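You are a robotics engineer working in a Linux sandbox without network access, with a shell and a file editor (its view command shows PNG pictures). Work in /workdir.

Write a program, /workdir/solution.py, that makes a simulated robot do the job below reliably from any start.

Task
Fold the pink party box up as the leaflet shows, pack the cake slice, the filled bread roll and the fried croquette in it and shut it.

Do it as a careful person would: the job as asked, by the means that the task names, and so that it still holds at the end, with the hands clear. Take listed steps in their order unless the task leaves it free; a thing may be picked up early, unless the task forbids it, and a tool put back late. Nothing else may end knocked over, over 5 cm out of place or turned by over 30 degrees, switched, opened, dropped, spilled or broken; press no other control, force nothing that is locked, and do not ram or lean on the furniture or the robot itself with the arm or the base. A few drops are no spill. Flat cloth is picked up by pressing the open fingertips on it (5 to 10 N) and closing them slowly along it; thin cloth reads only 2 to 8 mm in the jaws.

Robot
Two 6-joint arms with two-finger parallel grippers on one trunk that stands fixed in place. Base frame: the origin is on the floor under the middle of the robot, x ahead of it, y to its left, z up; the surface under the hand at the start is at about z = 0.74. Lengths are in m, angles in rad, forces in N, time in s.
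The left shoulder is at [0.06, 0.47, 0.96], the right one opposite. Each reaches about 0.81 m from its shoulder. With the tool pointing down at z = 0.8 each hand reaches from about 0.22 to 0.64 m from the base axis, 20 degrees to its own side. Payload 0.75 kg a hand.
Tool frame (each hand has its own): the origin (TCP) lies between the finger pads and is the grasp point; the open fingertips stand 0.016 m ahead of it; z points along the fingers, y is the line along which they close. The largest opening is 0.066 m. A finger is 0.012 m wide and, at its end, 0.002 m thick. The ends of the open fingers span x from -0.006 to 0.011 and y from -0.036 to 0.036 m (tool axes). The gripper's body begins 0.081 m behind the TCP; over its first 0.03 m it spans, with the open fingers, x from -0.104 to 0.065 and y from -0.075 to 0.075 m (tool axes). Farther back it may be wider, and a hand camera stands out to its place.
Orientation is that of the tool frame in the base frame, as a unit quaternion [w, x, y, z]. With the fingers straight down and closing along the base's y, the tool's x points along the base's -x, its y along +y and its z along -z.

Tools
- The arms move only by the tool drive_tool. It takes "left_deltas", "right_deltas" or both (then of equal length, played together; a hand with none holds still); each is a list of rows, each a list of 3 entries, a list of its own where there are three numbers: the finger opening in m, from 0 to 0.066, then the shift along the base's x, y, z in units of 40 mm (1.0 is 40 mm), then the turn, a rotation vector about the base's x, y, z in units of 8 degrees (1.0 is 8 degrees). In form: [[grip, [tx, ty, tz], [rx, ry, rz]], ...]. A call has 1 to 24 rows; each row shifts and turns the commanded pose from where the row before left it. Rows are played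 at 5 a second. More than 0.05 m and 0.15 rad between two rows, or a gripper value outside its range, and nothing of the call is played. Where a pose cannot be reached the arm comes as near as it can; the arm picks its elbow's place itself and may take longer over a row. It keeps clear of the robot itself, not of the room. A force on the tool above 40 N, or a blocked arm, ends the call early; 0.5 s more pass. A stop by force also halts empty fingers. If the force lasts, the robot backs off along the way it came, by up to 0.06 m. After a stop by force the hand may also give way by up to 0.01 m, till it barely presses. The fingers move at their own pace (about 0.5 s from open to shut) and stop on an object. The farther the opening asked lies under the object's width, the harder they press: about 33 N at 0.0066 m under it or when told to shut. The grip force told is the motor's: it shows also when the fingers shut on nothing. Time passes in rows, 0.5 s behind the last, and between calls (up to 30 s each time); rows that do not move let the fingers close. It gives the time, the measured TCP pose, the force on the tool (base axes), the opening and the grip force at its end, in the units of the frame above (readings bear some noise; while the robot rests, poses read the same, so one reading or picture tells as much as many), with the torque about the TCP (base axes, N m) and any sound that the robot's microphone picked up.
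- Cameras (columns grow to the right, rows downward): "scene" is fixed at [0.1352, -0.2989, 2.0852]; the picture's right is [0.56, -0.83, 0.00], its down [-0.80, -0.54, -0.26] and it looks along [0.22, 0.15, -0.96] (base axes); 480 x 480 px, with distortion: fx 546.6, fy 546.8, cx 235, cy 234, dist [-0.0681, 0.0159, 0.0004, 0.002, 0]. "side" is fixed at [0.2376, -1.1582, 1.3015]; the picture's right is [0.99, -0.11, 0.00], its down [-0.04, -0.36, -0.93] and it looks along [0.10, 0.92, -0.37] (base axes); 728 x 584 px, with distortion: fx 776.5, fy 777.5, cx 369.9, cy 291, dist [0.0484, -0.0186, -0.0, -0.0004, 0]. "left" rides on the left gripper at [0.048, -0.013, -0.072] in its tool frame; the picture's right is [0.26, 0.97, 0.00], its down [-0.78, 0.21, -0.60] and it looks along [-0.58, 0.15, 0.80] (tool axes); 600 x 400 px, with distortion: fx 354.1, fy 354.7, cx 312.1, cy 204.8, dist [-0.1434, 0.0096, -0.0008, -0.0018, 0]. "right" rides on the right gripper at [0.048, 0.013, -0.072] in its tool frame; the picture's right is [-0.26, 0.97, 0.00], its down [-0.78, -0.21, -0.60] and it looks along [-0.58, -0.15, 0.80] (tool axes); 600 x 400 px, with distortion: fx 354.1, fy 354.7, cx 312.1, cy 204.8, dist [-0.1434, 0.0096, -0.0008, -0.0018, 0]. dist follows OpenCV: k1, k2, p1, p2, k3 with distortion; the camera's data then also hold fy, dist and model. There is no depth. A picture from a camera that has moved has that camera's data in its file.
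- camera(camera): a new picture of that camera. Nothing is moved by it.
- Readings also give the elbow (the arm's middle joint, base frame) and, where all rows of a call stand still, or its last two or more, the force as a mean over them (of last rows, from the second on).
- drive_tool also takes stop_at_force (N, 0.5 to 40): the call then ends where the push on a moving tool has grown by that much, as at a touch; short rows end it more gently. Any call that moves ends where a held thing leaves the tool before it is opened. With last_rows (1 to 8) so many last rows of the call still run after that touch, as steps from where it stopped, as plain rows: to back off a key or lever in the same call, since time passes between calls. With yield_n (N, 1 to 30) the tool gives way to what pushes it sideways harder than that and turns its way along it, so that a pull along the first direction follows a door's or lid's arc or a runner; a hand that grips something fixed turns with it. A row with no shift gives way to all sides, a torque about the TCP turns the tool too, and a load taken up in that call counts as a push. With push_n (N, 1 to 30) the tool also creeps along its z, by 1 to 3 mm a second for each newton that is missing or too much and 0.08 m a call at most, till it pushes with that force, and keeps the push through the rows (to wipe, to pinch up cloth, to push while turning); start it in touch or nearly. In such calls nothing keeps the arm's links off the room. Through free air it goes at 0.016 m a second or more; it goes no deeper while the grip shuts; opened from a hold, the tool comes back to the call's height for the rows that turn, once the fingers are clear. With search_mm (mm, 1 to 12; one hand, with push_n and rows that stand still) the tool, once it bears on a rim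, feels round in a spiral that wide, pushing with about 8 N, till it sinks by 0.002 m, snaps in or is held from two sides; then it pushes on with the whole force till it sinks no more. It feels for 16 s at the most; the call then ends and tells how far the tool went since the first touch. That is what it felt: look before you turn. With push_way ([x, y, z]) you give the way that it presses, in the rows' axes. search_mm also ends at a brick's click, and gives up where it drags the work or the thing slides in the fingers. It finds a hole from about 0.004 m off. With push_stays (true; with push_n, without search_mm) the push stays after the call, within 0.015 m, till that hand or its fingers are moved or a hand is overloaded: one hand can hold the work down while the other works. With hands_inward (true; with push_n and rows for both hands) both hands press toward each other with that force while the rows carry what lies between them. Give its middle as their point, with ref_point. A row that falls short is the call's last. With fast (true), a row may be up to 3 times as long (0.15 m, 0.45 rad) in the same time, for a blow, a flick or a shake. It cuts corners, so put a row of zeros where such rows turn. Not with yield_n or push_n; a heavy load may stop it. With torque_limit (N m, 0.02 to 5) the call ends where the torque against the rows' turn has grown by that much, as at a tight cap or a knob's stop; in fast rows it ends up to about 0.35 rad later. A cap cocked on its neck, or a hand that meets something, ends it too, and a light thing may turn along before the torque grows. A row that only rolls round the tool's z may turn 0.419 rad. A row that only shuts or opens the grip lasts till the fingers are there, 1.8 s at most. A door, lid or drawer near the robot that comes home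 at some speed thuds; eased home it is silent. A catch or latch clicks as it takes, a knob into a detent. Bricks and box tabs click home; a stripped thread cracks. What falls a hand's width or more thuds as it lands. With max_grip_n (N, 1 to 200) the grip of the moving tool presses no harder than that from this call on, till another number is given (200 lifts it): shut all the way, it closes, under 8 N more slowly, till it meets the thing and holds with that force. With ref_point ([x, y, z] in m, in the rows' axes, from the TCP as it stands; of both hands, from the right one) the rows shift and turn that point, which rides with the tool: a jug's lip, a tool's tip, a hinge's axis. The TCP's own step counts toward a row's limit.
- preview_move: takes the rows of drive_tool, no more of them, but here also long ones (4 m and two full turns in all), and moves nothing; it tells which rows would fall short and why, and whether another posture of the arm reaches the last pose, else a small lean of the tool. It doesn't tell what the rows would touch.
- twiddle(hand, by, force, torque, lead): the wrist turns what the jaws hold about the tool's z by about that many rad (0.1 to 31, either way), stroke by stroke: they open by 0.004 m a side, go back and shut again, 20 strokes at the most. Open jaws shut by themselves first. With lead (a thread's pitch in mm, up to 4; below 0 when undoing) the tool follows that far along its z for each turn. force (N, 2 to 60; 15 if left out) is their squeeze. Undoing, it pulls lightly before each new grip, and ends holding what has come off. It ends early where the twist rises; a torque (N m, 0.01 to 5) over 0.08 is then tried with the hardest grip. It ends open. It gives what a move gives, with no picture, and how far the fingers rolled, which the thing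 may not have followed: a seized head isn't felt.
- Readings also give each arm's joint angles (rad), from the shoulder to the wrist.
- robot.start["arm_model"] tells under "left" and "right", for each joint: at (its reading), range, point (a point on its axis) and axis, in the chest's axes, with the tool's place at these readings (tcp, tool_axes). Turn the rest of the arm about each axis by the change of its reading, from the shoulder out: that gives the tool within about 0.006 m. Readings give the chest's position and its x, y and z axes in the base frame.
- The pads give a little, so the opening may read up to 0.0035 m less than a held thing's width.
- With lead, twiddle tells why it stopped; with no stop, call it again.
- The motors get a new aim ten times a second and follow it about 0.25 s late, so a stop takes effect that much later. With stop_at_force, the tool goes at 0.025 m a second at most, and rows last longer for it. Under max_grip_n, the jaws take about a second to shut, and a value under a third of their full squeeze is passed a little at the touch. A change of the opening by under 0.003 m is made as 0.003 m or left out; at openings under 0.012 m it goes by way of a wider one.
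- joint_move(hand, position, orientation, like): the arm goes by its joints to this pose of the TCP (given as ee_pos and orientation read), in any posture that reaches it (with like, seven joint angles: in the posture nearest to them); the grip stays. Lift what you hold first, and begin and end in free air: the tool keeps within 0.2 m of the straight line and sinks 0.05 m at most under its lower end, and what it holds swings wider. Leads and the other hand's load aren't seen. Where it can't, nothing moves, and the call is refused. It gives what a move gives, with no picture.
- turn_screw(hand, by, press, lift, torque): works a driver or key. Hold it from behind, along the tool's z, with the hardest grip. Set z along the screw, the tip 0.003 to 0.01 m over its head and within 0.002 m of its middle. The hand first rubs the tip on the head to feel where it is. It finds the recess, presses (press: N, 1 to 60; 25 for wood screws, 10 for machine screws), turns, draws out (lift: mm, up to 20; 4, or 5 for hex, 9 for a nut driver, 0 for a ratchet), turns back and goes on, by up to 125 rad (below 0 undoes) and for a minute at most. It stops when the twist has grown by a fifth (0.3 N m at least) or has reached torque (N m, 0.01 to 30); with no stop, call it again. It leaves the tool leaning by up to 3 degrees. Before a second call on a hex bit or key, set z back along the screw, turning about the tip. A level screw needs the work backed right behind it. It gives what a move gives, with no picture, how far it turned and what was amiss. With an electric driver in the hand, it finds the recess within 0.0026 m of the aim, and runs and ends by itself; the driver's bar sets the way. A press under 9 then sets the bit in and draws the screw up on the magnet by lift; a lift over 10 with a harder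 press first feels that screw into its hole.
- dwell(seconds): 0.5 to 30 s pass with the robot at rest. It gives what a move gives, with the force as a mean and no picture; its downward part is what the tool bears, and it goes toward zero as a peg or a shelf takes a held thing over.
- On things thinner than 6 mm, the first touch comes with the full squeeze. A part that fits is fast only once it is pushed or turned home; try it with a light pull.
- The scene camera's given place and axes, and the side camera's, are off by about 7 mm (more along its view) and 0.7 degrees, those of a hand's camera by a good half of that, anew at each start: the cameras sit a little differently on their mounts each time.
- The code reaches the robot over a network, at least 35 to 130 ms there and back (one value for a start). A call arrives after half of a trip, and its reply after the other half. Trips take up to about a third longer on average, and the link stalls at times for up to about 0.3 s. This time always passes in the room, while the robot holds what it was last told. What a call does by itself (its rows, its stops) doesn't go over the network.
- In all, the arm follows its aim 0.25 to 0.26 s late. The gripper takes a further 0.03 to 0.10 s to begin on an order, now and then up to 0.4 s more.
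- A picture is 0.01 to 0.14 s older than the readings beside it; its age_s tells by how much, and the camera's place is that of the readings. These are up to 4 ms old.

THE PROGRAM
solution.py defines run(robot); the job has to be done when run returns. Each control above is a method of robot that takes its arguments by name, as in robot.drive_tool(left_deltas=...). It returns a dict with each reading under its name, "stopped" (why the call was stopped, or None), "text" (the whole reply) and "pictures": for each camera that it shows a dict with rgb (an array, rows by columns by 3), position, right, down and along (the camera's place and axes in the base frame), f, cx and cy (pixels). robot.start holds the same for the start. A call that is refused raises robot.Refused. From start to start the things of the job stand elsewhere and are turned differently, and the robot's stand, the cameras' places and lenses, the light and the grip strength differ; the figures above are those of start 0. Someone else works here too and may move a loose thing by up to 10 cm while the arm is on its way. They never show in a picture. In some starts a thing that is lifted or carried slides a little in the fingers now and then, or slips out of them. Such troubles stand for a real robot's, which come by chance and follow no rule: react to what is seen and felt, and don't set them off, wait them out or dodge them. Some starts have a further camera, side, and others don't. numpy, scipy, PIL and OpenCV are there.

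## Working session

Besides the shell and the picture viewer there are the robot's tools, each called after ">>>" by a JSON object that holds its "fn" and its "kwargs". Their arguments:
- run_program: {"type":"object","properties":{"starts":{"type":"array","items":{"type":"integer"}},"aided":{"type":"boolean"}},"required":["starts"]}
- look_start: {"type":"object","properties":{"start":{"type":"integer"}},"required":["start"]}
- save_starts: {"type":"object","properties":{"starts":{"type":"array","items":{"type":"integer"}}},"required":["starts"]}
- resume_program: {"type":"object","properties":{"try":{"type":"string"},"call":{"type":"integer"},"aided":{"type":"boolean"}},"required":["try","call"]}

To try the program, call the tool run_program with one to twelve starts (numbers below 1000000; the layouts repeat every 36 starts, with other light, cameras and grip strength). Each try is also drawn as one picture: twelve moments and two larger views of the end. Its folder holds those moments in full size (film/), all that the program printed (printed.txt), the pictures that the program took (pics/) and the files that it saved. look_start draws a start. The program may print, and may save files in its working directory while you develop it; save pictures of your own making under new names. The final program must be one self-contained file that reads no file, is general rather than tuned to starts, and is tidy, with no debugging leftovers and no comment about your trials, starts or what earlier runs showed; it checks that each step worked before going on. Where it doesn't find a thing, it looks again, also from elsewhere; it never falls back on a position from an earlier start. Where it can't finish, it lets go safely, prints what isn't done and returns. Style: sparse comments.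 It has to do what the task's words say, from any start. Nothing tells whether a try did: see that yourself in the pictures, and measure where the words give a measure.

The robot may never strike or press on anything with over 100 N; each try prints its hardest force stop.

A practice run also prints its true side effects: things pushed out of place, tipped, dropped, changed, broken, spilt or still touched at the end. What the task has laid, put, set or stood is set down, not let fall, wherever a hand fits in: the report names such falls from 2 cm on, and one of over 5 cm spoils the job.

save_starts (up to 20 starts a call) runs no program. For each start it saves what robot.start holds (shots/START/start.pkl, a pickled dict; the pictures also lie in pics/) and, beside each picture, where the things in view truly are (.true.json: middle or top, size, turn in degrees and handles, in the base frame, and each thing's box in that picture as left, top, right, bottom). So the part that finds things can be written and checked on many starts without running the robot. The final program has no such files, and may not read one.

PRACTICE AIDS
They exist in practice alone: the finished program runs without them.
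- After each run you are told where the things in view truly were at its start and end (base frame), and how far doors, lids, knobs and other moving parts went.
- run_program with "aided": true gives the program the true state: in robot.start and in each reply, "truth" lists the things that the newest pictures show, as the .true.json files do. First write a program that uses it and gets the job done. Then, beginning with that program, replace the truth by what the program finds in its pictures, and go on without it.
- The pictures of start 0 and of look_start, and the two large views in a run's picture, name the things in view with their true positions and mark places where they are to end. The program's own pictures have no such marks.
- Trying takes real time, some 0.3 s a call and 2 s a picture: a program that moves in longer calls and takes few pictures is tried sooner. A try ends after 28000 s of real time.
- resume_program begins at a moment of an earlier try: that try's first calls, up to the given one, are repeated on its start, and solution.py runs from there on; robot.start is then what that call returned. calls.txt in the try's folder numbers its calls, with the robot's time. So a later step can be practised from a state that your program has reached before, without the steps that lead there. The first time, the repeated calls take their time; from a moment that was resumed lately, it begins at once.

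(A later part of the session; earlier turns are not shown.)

```bash
cd /workdir && wc -l dev/*.py && cat dev/job.py
```

```text
   433 dev/base.py
    30 dev/c1.py
   280 dev/core.py
   104 dev/dbg.py
    22 dev/e1.py
    14 dev/e10.py
    12 dev/e11.py
    14 dev/e12.py
    29 dev/e13.py
    10 dev/e14.py
    25 dev/e15.py
    15 dev/e16.py
     6 dev/e17.py
    19 dev/e2.py
    27 dev/e20.py
    26 dev/e21.py
    12 dev/e22.py
    22 dev/e3.py
    23 dev/e4.py
    20 dev/e5.py
    17 dev/e6.py
    13 dev/e7.py
    15 dev/e8.py
    17 dev/e9.py
   423 dev/job.py
    25 dev/kin.py
    86 dev/model.py
   271 dev/ops.py
   131 dev/plan.py
    22 dev/probe_sync.py
   336 dev/see.py
     3 dev/t.py
    70 dev/x0.py
   118 dev/x1.py
   131 dev/x2.py
  2821 total
def arc(hinge, out, deg, r, t=0):
    """The point r from the crease and t outside the middle of a panel folded by deg."""
    return hinge + (out * cos(deg) + Z * sin(deg)) * r + (out * sin(deg) - Z * cos(deg)) * t


def on_roll(box, angles, r):
    return on_panel(box, 'inner', dict(zip(('front', 'top', 'inner'), angles)), 0, -131.5 - r)


def on_lid(box, angles, r, x=0, inside=0):
    return on_panel(box, 'lid', dict(zip(('back', 'lid'), angles)), x, 124.6 + r, inside)


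def ear_way(box, s, e, R, start, peak=155, r=45, grip=40):
    """Waypoints that roll the outer fingertip round an ear's crease, low down so that the side stays upright."""
    u, v = box.x * s, box.y * e
    hinge = box(s * 84, e * 63.2, 17)
    corners = [R @ (k, np.sign(R[:, 1] @ u) * t, 0) for k in (-6, 6) for t in (0, 2)]
    way, p, angles = [], None, np.linspace(peak, start - 4, 13)
    for a, b in zip(angles, np.r_[angles[1:], start - 14]):
        n = u * cos((a + b) / 2) + v * sin((a + b) / 2)
        corner = min(corners, key=lambda c: c @ n) * [1, 1, 0]
        if p is None:
            p = hinge + (v * cos(a) - u * sin(a)) * r + n * 1.5 - corner
        way.append(at(p + pad(R, u, grip), R, grip, push=-n * (a + 30) / 130))
        p = hinge + rot(Z, (b - a) * s * e) @ (p + corner - hinge) - corner
    return [at(way[-1][0] + u * 13 - v * 10, R, OPEN)] + way[::-1]


def roll_way(box, R, now):
    """Waypoints for the inner finger to curl the front over the ears, while the outer one comes to back the wall."""
    out, way = -box.y, []
    for front, curl in ((35, 16), (48, 28), (60, 40), (69, 50), (75, 62), (79, 76), (82, 90), (85, 104), (87, 118), (89, 132),
                        (90, 146), (90, 160), (90, 172)):
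        angles, total = (front, curl / 2, curl / 2), front + curl
        if total < 112:
            p = on_roll(box, angles, 56.5) - Z * 17 + out * 9
        else:
            p = on_roll(box, angles, 43) + out * 2 * (total < 180) + Z * 6 * abs(R[2, 0])
        grip = min(OPEN, (box(0, -68) - p) @ out + np.interp(total, (185, 215), (24, 0))) if total > 170 else OPEN
        push = arc(0, out, min(total, 190), 0, -np.interp(total, (60, 180, 230), (1, 4, 3)))
        way.append(at(p - pad(R, out, grip), R, grip, push))
    if now['top'] + now['inner'] < 75:
        return [at(way[0][0] + out * 20, R, OPEN)] + way
    leaned = lean(out, 30) @ R      # already curled: the outer finger stands the wall up first
    wall = [arc(box(0, -66.6, 1.5), out, a, 50, 1.5) for a in np.linspace(now['front'] - 15, 90, 4)]
    return [at(p + pad(leaned, out), leaned, OPEN) for p in wall] + [at(way[-4][0] + Z * 10, R, 44)] + way[-4:]


def wing_way(box):
    """Waypoints that lift the lid by its near wing and so crease the back wall."""
    return [at(on_lid(box, angles, 68, -72, 26), lean(-box.y, sum(angles) * 0.38) @ down(box.y), 0)
            for angles in ((0, 0), (10, 4), (25, 8), (45, 12), (66, 12))]


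def lid_way(box, path, depth=-1.5, force=1.5):
    """Waypoints for the inner finger to push the lid over, while the other one backs the rear wall."""
    R, way = lean(box.y, 38) @ down(box.x), []
    for *angles, r in path:
        if angles[0] < 65:
            p, push = on_lid(box, angles, r) - Z * 30 - box.y * 4, -box.y * force
        else:
            inward = arc(0, box.y, sum(angles), 0, -1)
            p, push = on_lid(box, angles, r) + inward * depth, inward * force
        way.append(at(p + pad(R, -box.y), R, OPEN, push))
    return way


class Job(Bench):
    FAR_SIDE, WALLS, LID, SHUT = Pose(360, 135, 12), Pose(418, 60, 2), Pose(408, -125, 2), Pose(385, 10, 0)
    SLOTS = {'croquette': (8, 41, 24), 'bread roll': (-39, -2, 0), 'cake slice': (30, -6, 0)}      # x, y and the hand's lean
    ASIDE = -255

    def holds(self, spots):
        """Ways to press on one of these spots with shut fingers."""
        return [Option(a, [(p, lean(heading(home(a, p) + way), deg) @ down(heading(home(a, p) + bulk)), 0)], cost + deg / 10,
                       line=line, graze=6, margin=p[0] - self.table.near)
                for a in self.arms for line, p, cost in spots
                for way, deg in [(0, 10)] + [(way, deg) for way in (-60, -30, 0, 30, 60) for deg in (22, 34)]
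                for bulk in (50, 95, 140, 180, 220, 265, 310)]

    def pushers(self, hinges, out, length, last):
        """Ways to push a panel's edge with the pad of the outer finger, up to last(hinge)."""
        along, options = np.cross(Z, out), []
        tilts, skews = (-30, -20, -10, 10, 20, 30), ((20, 12, 26)[self.attempt % 3], 27)
        for arm, (line, hinge), tilt, tip_in, bulk, skew in product(self.arms, hinges, tilts, (12, 17), (-1, 1), skews):
            R = rot(Z, skew * np.sign(tilt)) @ lean(along, tilt) @ lean(out, tip_in) @ down(along * bulk)
            tips = (arc(hinge, out, 0, length + 10), OPEN), (arc(hinge, out, 90, length - 14), 59), last(hinge)
            poses = [(p + pad(R, out, grip), R, grip) for p, grip in tips]
            inset = (hinge + out * length)[0] - self.table.near
            options.append(Option(arm, poses, abs(line) / 20 + abs(tilt) / 10 + (17 - tip_in) / 3 + 8 * (skew != skews[0]),
                                  line=line, reach=555, margin=max(inset - 14, -inset - 4)))
        return options

    def lift_edge(self, arm, hinge, out, length):
        """Lift a panel off the table by the friction on its edge, so that it stays ajar. Gives the felt crease."""
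        edge, force = arc(hinge, out, 0, length, 1.5), (10, 13, 8)[self.attempt % 3]
        self.go({arm: [at(edge + out * 10 + Z * 3, step=5), at(edge + out * 10, push=-Z * 5, step=3)]})
        low = np.r_[edge[:2], arm.tip[2]]      # the finger has to meet the edge right down at the table
        bear = -Z * (0.5 if (arm.kin.shoulder - edge) @ out > 0 else 3)      # a soft arm digs in as it reaches out
        self.go({arm: [at(low + out * 10, push=bear), at(low - out * 6, push=bear, step=3)]})
        self.go({arm: [at(low, push=-Z * 5 - out * 3)] * 3 + [at(push=-Z * 3.5 - out * force)]})
        miss = arm.tip - edge
        felt = hinge + out * np.clip(miss @ out + 2, -8, 8) + Z * np.clip(miss[2], -4, 4)
        self.go({arm: [at(push=-Z * k - out * force) for k in (1.7, 0)] +
                      [at(arc(hinge, out, a, length, 1.5), push=-out * force) for a in (2, 6, *np.linspace(14, 42, 4))]})
        self.go({arm: [at(arc(felt, out, 25, length + 6, 1.5)), at(arc(felt, out, 0, length + 8, -4), step=8)]})
        return felt

    def fold_over(self, worker, name, hinge, out, length, top, hold):
        """Lift a panel, get beneath it, and hold it folded to top so that it springs back to where it should stand."""
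        arm, R = worker.arm, worker.R
        hinge = hinge + pad(R, out) + Z * 6 * abs(R[2, 0])
        if self.angles[name] < 12:
            hinge = self.lift_edge(arm, hinge, out, length)

        def over(a, push):
            grip = np.interp(a, (80, 150), (OPEN, 16))
            return at(arc(hinge, out, a, length - 14, 1.5) + pad(R, out, grip - OPEN), grip=grip, push=arc(0, out, a, 0, -push))

        way = [at(arc(hinge, out, 0, length + 6, 1.5) + Z * 2, step=4),
               at(arc(hinge, out, 0, length - 1, 1.5) + Z * 2, push=-out * 3, step=4)]
        way += [at(arc(hinge, out, a, length, 1.5) + R[:, 2] * 12, push=-out * 5) for a in range(18, 72, 9)]
        self.go({arm: way + [over(a, np.interp(a, (140, 170), (4, 11))) for a in np.linspace(80, top, 9)]}, hold=hold)
        self.go({arm: [over(a, 0) for a in np.linspace(top - 10, 80, 4)] +
                      [at(arc(hinge, out, 72, length - 5, 3)), at(arc(hinge, out, 76, length + 20, 3))]})

    def fold_side(self, s):
        side, ears, lines = ('side', s), [('ear', s, 1), ('ear', s, -1)], (-45, 0, 45)

        def step(box):
            out = box.x * s
            return (self.pushers([(y, box(s * 81.5, y, 1.5)) for y in lines], out, 58.2, lambda c: (arc(c, out, 165, 44), 16)),
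                    self.holds([(y, box(-s * 50, y + d, 3), abs(d) / 5)
                                for y in lines for d in (-20, 0, 20) if abs(y + d) < 50]),
                    [side], [{side: 135}, {side: 160, **dict.fromkeys(ears, -77)}])

        if s > 0 and not self.attempt:
            self.arrange(step, self.FAR_SIDE)
            self.calibrate()
        worker = self.engage(step, self.FAR_SIDE if s > 0 else self.WALLS)
        self.outcomes = [{side: a, **dict.fromkeys(ears, e)} for a, e in ((92, -35), (92, -15), (60, -15), (20, 0), (0, 0))]
        self.fold_over(worker, side, self.box(s * 81.5, worker.line, 1.5), self.box.x * s, 58.2, 167, 30)

    def fold_ear(self, s, e):
        ear = 'ear', s, e

        def step(box):
            options = []
            for arm, tilt, bulk in product(self.arms, (24, 30), (-1, 1)):
                way = ear_way(box, s, e, lean(box.y * e, tilt) @ down(box.y * bulk), self.angles[ear])
                options.append(Option(arm, [way[i][:3] for i in (0, 4, 9, -1)], abs(tilt - 28) / 10, reach=580))
            return (options, self.holds([(0, box(-s * x, -e * y, 3), y / 10) for x in (0, 25, 50) for y in (-20, 0, 20, 40)]),
                    [('side', s), ear], [{ear: a} for a in (45, 90, 135)])

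        worker = self.engage(step, self.WALLS)
        self.outcomes = [{('side', s): 82, ear: a} for a in (87, self.angles[ear])]
        arm, way = worker.arm, ear_way(self.box, s, e, worker.R, min(self.angles[ear], 70))
        self.go({arm: way}, hold=12)
        self.go({arm: [at(*point[:3]) for point in way[-2:-7:-1]] + [at(way[-6][0] + Z * 70)]})

    def raise_front(self):
        """The hand that holds a side lifts the box a little, so that the other gets a finger under the front."""
        def step(box):
            return (self.pushers([(0, box(0, -128, 1.5))], -box.y, 60, lambda _: (on_roll(box, (82, 28, 28), 44), OPEN)),
                    self.pinches(box), ['front', 'top', 'inner'], [dict(front=70, top=25, inner=25)])

        worker = self.engage(step, self.WALLS)
        sides = {('side', s): self.angles['side', s] - 2 for s in (1, -1)}
        self.outcomes = [dict(front=a, top=b, inner=b) | sides for a, b in ((41, 10), (15, 8), (0, 8), (0, 0))]
        arm, R, box, out = worker.arm, worker.R, self.box, -self.box.y
        holder = self.left if arm is self.right else self.right
        level, shift = holder.aim(), pad(R, out) + Z * 6 * abs(R[2, 0])
        self.go({arm: [at(box(0, -198, 2) + shift, step=4)],
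                 holder: [at(level[0] + Z * 11, rot(box.x, -2) @ level[1], step=4)]})
        way = [at(box(0, -184, 2) + shift, push=-out * 2, step=4)]
        way += [at(on_roll(box, a, 56.5) + shift + R[:, 2] * 12, push=-out * 2)
                for a in ((3, 10, 10), (8, 15, 15), (15, 19, 19), (25, 22, 22), (37, 24, 24))]
        way += [at(on_roll(box, a, 44) + shift, push=-out * 2)
                for a in ((50, 25, 25), (62, 26, 26), (72, 27, 27), (82, 28, 28))]
        self.go({arm: way, holder: [at(), at(), at(*level, step=4)]}, hold=2)
        self.go({arm: [at(on_roll(box, a, 44) + shift) for a in ((62, 22, 22), (45, 16, 16))] +
                      [at(on_roll(box, (30, 10, 10), 70) + shift + Z * 20)]})

    def square_side(self, s):
        box, things = self.box, [self.things(self.box)]
        options = ranked(o.rate(self.table, things) for o in self.pinches(box) if o.side == s)
        if not options:
            raise Trouble('a side is out of reach')
        self.note('square', box, options[0].margin, options[:1])  #DEV
        self.approach(options[:1], box)
        self.pinch(options[0], box)
        self.inspect()

    def lock_tabs(self, arm, box, R):
        """Squeeze the double wall and rock it, which walks its tabs along the floor until they click into their slots."""
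        self.go({arm: [at(grip=32), at(box(0, -59, 14), lean(box.y, -7) @ R, step=6)]})
        self.shut(arm, 200)
        for tilt in (0, 7, 0, -7) * 3 + (0,):
            self.go({arm: [at(R=lean(box.y, tilt) @ R)]}, hold=1)
            self.locked = arm.width < 12 and self.clicks > 0
            if self.locked and not tilt:
                break
        middle = (arm.tip - box.c) @ box.y
        self.open(arm, 30)
        return middle

    def level_top(self, arm, box, middle):
        """The fingers stay a little apart, so that no edge of the card jams between them."""
        self.go({arm: [at(box(0, middle, 85))]})
        for y in (middle + 1, middle + 4):
            self.go({arm: [at(box(0, y, 78), grip=4)]}, hold=2, free=True)
            self.go({arm: [at(box(0, y, 61), push=-Z * 14, step=5)]}, hold=2)
            self.go({arm: [at(), at(box(0, y, 85))]})

    def roll_front(self):
        """Curl the front over the ears and lock it."""
        def step(box):
            options = []
            for arm, tilt, bulk in product(self.arms, (-20, -10, 0, 10, 20), (-1, 1)):
                way = roll_way(box, lean(box.x, tilt) @ down(box.x * bulk), self.angles)
                options.append(Option(arm, [way[i][:3] for i in (0, -6, -1)], abs(tilt) / 10, reach=570))
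            return (options, self.pinches(box), ['front', 'top', 'inner', ('ear', 1, -1), ('ear', -1, -1)],
                    [dict(front=90, top=45, inner=45)])

        for s in (1, -1):
            if self.angles['front'] < 80 and (self.attempt or self.angles['side', s] < 87):
                self.square_side(s)
        worker = self.engage(step, self.WALLS)
        self.outcomes = [dict(front=a, top=b, inner=c)
                         for a, b, c in ((90, 90, 90), (52, 56, 44), (50, 30, 70), (47, 12, 45), (47, 22, 8))]
        arm, R, box = worker.arm, worker.poses[-1][1], self.box
        way = roll_way(box, R, self.angles)
        self.go({arm: way[:-4]})
        if arm.tip[2] > arm.aim()[0][2] + 9:
            raise Trouble('the front does not curl over')
        self.go({arm: way[-4:]}, step=4)      # slowly, as the jaws run ahead of the arm
        for _ in range(4):
            middle = self.lock_tabs(arm, box, R)
            if self.locked:
                del self.outcomes[1:]
                self.estimate.fold({name: 90 for s in (-1, 1) for name in (('side', s), ('ear', s, -1))}, 1)
                return self.level_top(arm, box, middle)
        self.go({arm: [at(box(0, -66, 30), grip=OPEN), at(box(0, -75, 115), step=10)]})

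    def fold_wing(self, s):
        wing = 'wing', s

        def step(box):
            out = box.x * s
            return (self.pushers([(0, box(s * 77.2, 201, 1.5))], out, 49.8, lambda c: (arc(c, out, 165, 36), 16)),
                    self.holds([(0, box(-s * x, 201 + d, 3), abs(d) / 5 + (55 - x) / 10)
                                for x in (25, 40, 55) for d in (-20, 0, 20)]),
                    [wing], [{wing: 135}])

        worker = self.engage(step, self.LID)
        self.outcomes = [{wing: a} for a in (98, 60, 20, 0)]
        self.fold_over(worker, wing, self.box(s * 77.2, 201, 1.5), self.box.x * s, 49.8, 163, 25)

    def fold_flap(self):
        """Only part way: the flap's spring against the front wall is what keeps the lid shut."""
        def step(box):
            lines = (-30, 0, 30)
            return (self.pushers([(x, box(x, 247.1, 1.5)) for x in lines], box.y, 49.6, lambda c: (arc(c, box.y, 120, 36), 38)),
                    self.holds([(x, box(x + d, y, 3), abs(d) / 5) for x in lines for d in (-15, 0, 15) for y in (135, 150)]),
                    ['flap'], [{'flap': 120}])

        worker = self.engage(step, self.LID)
        self.outcomes = [{'flap': a} for a in (70, 45, 20, 0)]
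        self.fold_over(worker, 'flap', self.box(worker.line, 247.1, 1.5), self.box.y, 49.6, 118, 25)

    def set_aside(self, kind):
        food, table = self.foods[kind], self.table
        others = [f for f in self.foods.values() if f is not food]
        taken = np.vstack([panel_points(self.box, self.angles, PANELS)] + [f.points for f in others])
        spots = [np.array([x, y, TABLE]) for x in range(260, 621, 20) for y in range(self.ASIDE - 25, -460, -20)
                 if x > table.near + 50 and y > table.right + 50]

        def gap(p):
            return min(np.linalg.norm((taken - p)[:, :2], axis=1).min(), table.room(p[None]) - 8, 62)

        spots = [p for p in spots if gap(p) > 45]
        if not spots:
            raise Trouble(f'no room is found for the {kind}')
        spot = min(spots, key=lambda p: np.linalg.norm(p - food.centre) + 2 * max(p[0] - 500, 0) - 30 * gap(p))
        places = [(Food(kind, spot, heading(a)), 1, np.eye(3), abs(sin(a)) * 4) for a in range(0, 360, 45)]
        clear = all(f.gap(np.linspace(food.centre, spot, 30)) > 48 for f in others)
        self.carry(kind, lambda food: self.transfers(food, places, 16 if clear else 42, True))

    def packed(self, kind):
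        """In the box and, as far as can be had, out of the way of the lid's wings and flap; these nudge round things aside."""
        food = self.foods[kind]
        x, y, _ = ((food.points - self.box.c) @ self.box.R).T
        clear = np.abs(x).max() < 68 and y.min() > -48
        return food.inside(self.box) and (clear or kind != 'cake slice' or self.attempt > 2)

    def pack(self, kind):
        self.arrange(self.lid_step, self.SHUT)
        box, others = self.box, [f for f in self.foods.values() if f.kind != kind]
        x, y, deg = self.SLOTS[kind]
        places = [(Food(kind, box(x + dx, y + dy), box.x * way), 5 + deg / 10, lean(-box.y, deg), np.hypot(dx, dy) / 1.5)
                  for way in (1, -1) for dx in (0, -5, 5) for dy in (0, -4, 4)]
        places = [place for place in places if all(f.gap(place[0].points) > 4 for f in others)]

        def aim(p):
            self.confirm(box, self.left)
            return box.carried(self.box, p)

        if not self.transfers(self.foods[kind], places, 74, False):
            self.set_aside(kind)
        self.carry(kind, lambda food: self.transfers(food, places, 74, False), aim)

    def raise_back(self):
        def step(box):
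            way = wing_way(box)
            return ([Option(self.left, [(*way[0][:2], 36), way[2][:3], way[-1][:3]])],
                    self.holds([(0, box(x, y, 3), x / 10) for x in (0, 25) for y in (-10, 10)]),
                    ['back', 'lid', 'flap', ('wing', 1), ('wing', -1)], [{'back': 70}])

        arm = self.engage(step, self.SHUT).arm
        self.outcomes = [dict(back=a, lid=b) for a, b in ((26, 0), (10, 15), (0, 0))]
        way = wing_way(self.box)
        self.go({arm: [at(way[0][0], step=8)]})
        self.shut(arm, 6)
        self.go({arm: way}, step=15, hold=20)
        self.go({arm: [way[-2]]})
        self.open(arm, 30)
        self.go({arm: [at(arm.tip - arm.R[:, 2] * 70)]})

    def lid_step(self, box):
        way = lid_way(box, ((25, 0, 124), (62, 10, 124), (90, 90, 50)))
        holds = [(box(0, -58, 62), lean(-box.y, 58) @ down(box.x), 0), (box(0, -51, 92), lean(-box.y, 36) @ down(box.x), 0)]
        worker = Option(self.left, [point[:3] for point in way], shared=2, graze=99)
        return [worker], [Option(self.right, holds, graze=99)], [], [{}]

    def shut_lid(self):
        """One hand pushes the lid over; the other holds the front, steers the flap in behind it and presses the lid home."""
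        worker, holder = self.arrange(self.lid_step, self.SHUT)
        arm, other, planned = worker.arm, holder.arm, self.box
        self.approach([holder], planned)
        self.press({other: planned.carried(self.box, holder.p)}, 8)
        self.confirm(planned, other)
        self.outcomes = [dict(back=a, lid=b, flap=c)
                         for a, b, c in ((88, 92, 87), (85, 75, 75), (59, 54, 60), (50, 25, 65), (26, 5, 70))]
        box, out = self.box, self.box.y
        p, R, grip, *_ = lid_way(box, [(25, 0, 124)])[0]

        def lower(lid, ways):
            self.go({arm: lid_way(box, [(90, lid, 50 / sin(lid))], 2, 4), **ways})
            if arm.tip[2] > arm.aim()[0][2] + 12:
                raise Trouble('the lid does not go down')

        self.travel({arm: (p + out * 25, R, grip)}, 210)
        self.go({arm: lid_way(box, ((25, 5, 124), (45, 5, 124), (62, 10, 124), (70, 10, 66), (85, 14, 66), (90, 25, 66),
                                    (90, 40, 52), (90, 54, 47), (90, 56, 58)))})
        self.go({other: [at(other.tip), at(other.tip + Z * 5 - out * 2, step=3), at(box(0, -105, 72))]})
        self.go({arm: lid_way(box, [(90, 61, 57)]), other: [at(box(0, -115, 125), holder.poses[1][1]), at(box(0, -73, 135))]})
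        self.go({other: [at(box(0, y, z), push=out * 2, step=8) for y, z in ((-63, 105), (-51, 92))]})
        for y, z, lid in ((-52, 82, 66), (-54, 71, 76)):
            lower(lid, {other: [at(box(0, y, z), push=out * 2, step=8)]})
        self.go({other: [at(box(0, -100, 92))]})
        for lid in (83, 90):
            lower(lid, {})
        self.go({other: [at(box(0, -40, 92)), at(box(0, -40, 62), push=-Z * 4, step=6)]}, hold=10)
        self.go({arm: [at(arm.tip + Z * 60 + out * 10, step=10)], other: [at(other.tip), at(other.tip + Z * 60, step=10)]})

    def steps(self):
        """What is to be done: its name, how, and whether it is done."""
        def folded(name, least):
            return lambda: self.angles[name] > least

        steps = [('find the things', self.survey, lambda: bool(self.foods)),
                 ('clear the table', lambda: self.set_aside(self.in_the_way()[0].kind), lambda: not self.in_the_way())]
        steps += [('fold up a side', partial(self.fold_side, s), folded(('side', s), 75)) for s in (1, -1)]
        steps += [('fold in an ear', partial(self.fold_ear, s, e), folded(('ear', s, e), 76 - 6 * e))
                  for e in (1, -1) for s in (1, -1)]
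        steps += [('raise the front', self.raise_front, folded('front', 25)),
                  ('lock the front wall', self.roll_front, lambda: self.locked and self.angles['front'] > 80)]
        steps += [('fold a wing of the lid', partial(self.fold_wing, s), folded(('wing', s), 80)) for s in (1, -1)]
        steps += [('fold the flap of the lid', self.fold_flap, folded('flap', 55))]
        steps += [('raise the back wall', self.raise_back, lambda: self.angles['back'] + self.angles['lid'] > 18)]
        steps += [('pack the ' + kind, partial(self.pack, kind), partial(self.packed, kind)) for kind in self.SLOTS]
        return steps + [('shut the lid', self.shut_lid, lambda: self.angles['back'] + self.angles['lid'] > 170)]

    def in_the_way(self):
        return sorted((f for f in self.foods.values() if f.centre[1] > self.ASIDE), key=lambda f: f.centre[1])

    def see_through(self, action, done):
        """Do a step until it is seen to be done; after a trouble, nothing is tried before the box is found again."""
        troubles, unsure = 0, False
        for self.attempt in range(10):
            try:
                if unsure:
                    self.recover()
                unsure = False
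                if done() or troubles > 5:
                    break
                action()
                if self.outcomes != [{}]:
                    self.inspect()
            except (Trouble, ValueError, IndexError) as trouble:      # the latter two: a fit or a search came up empty
                print('trying again:', trouble)
                troubles, unsure = troubles + 1, True
        return not unsure and done()

    def recover(self):
        self.let_go()
        if self.foods:
            self.inspect()
            if self.angles['back'] < 40:
                with suppress(Trouble):
                    self.find_foods()


def run(robot):
    job = Job(robot, robot.start)
    steps = job.steps()
    while steps and job.see_through(*steps[0][1:]):
        steps.pop(0)
    if steps:
        with suppress(Trouble):
            job.let_go()
        print('not done:', ', '.join(name for name, _, _ in steps))
```

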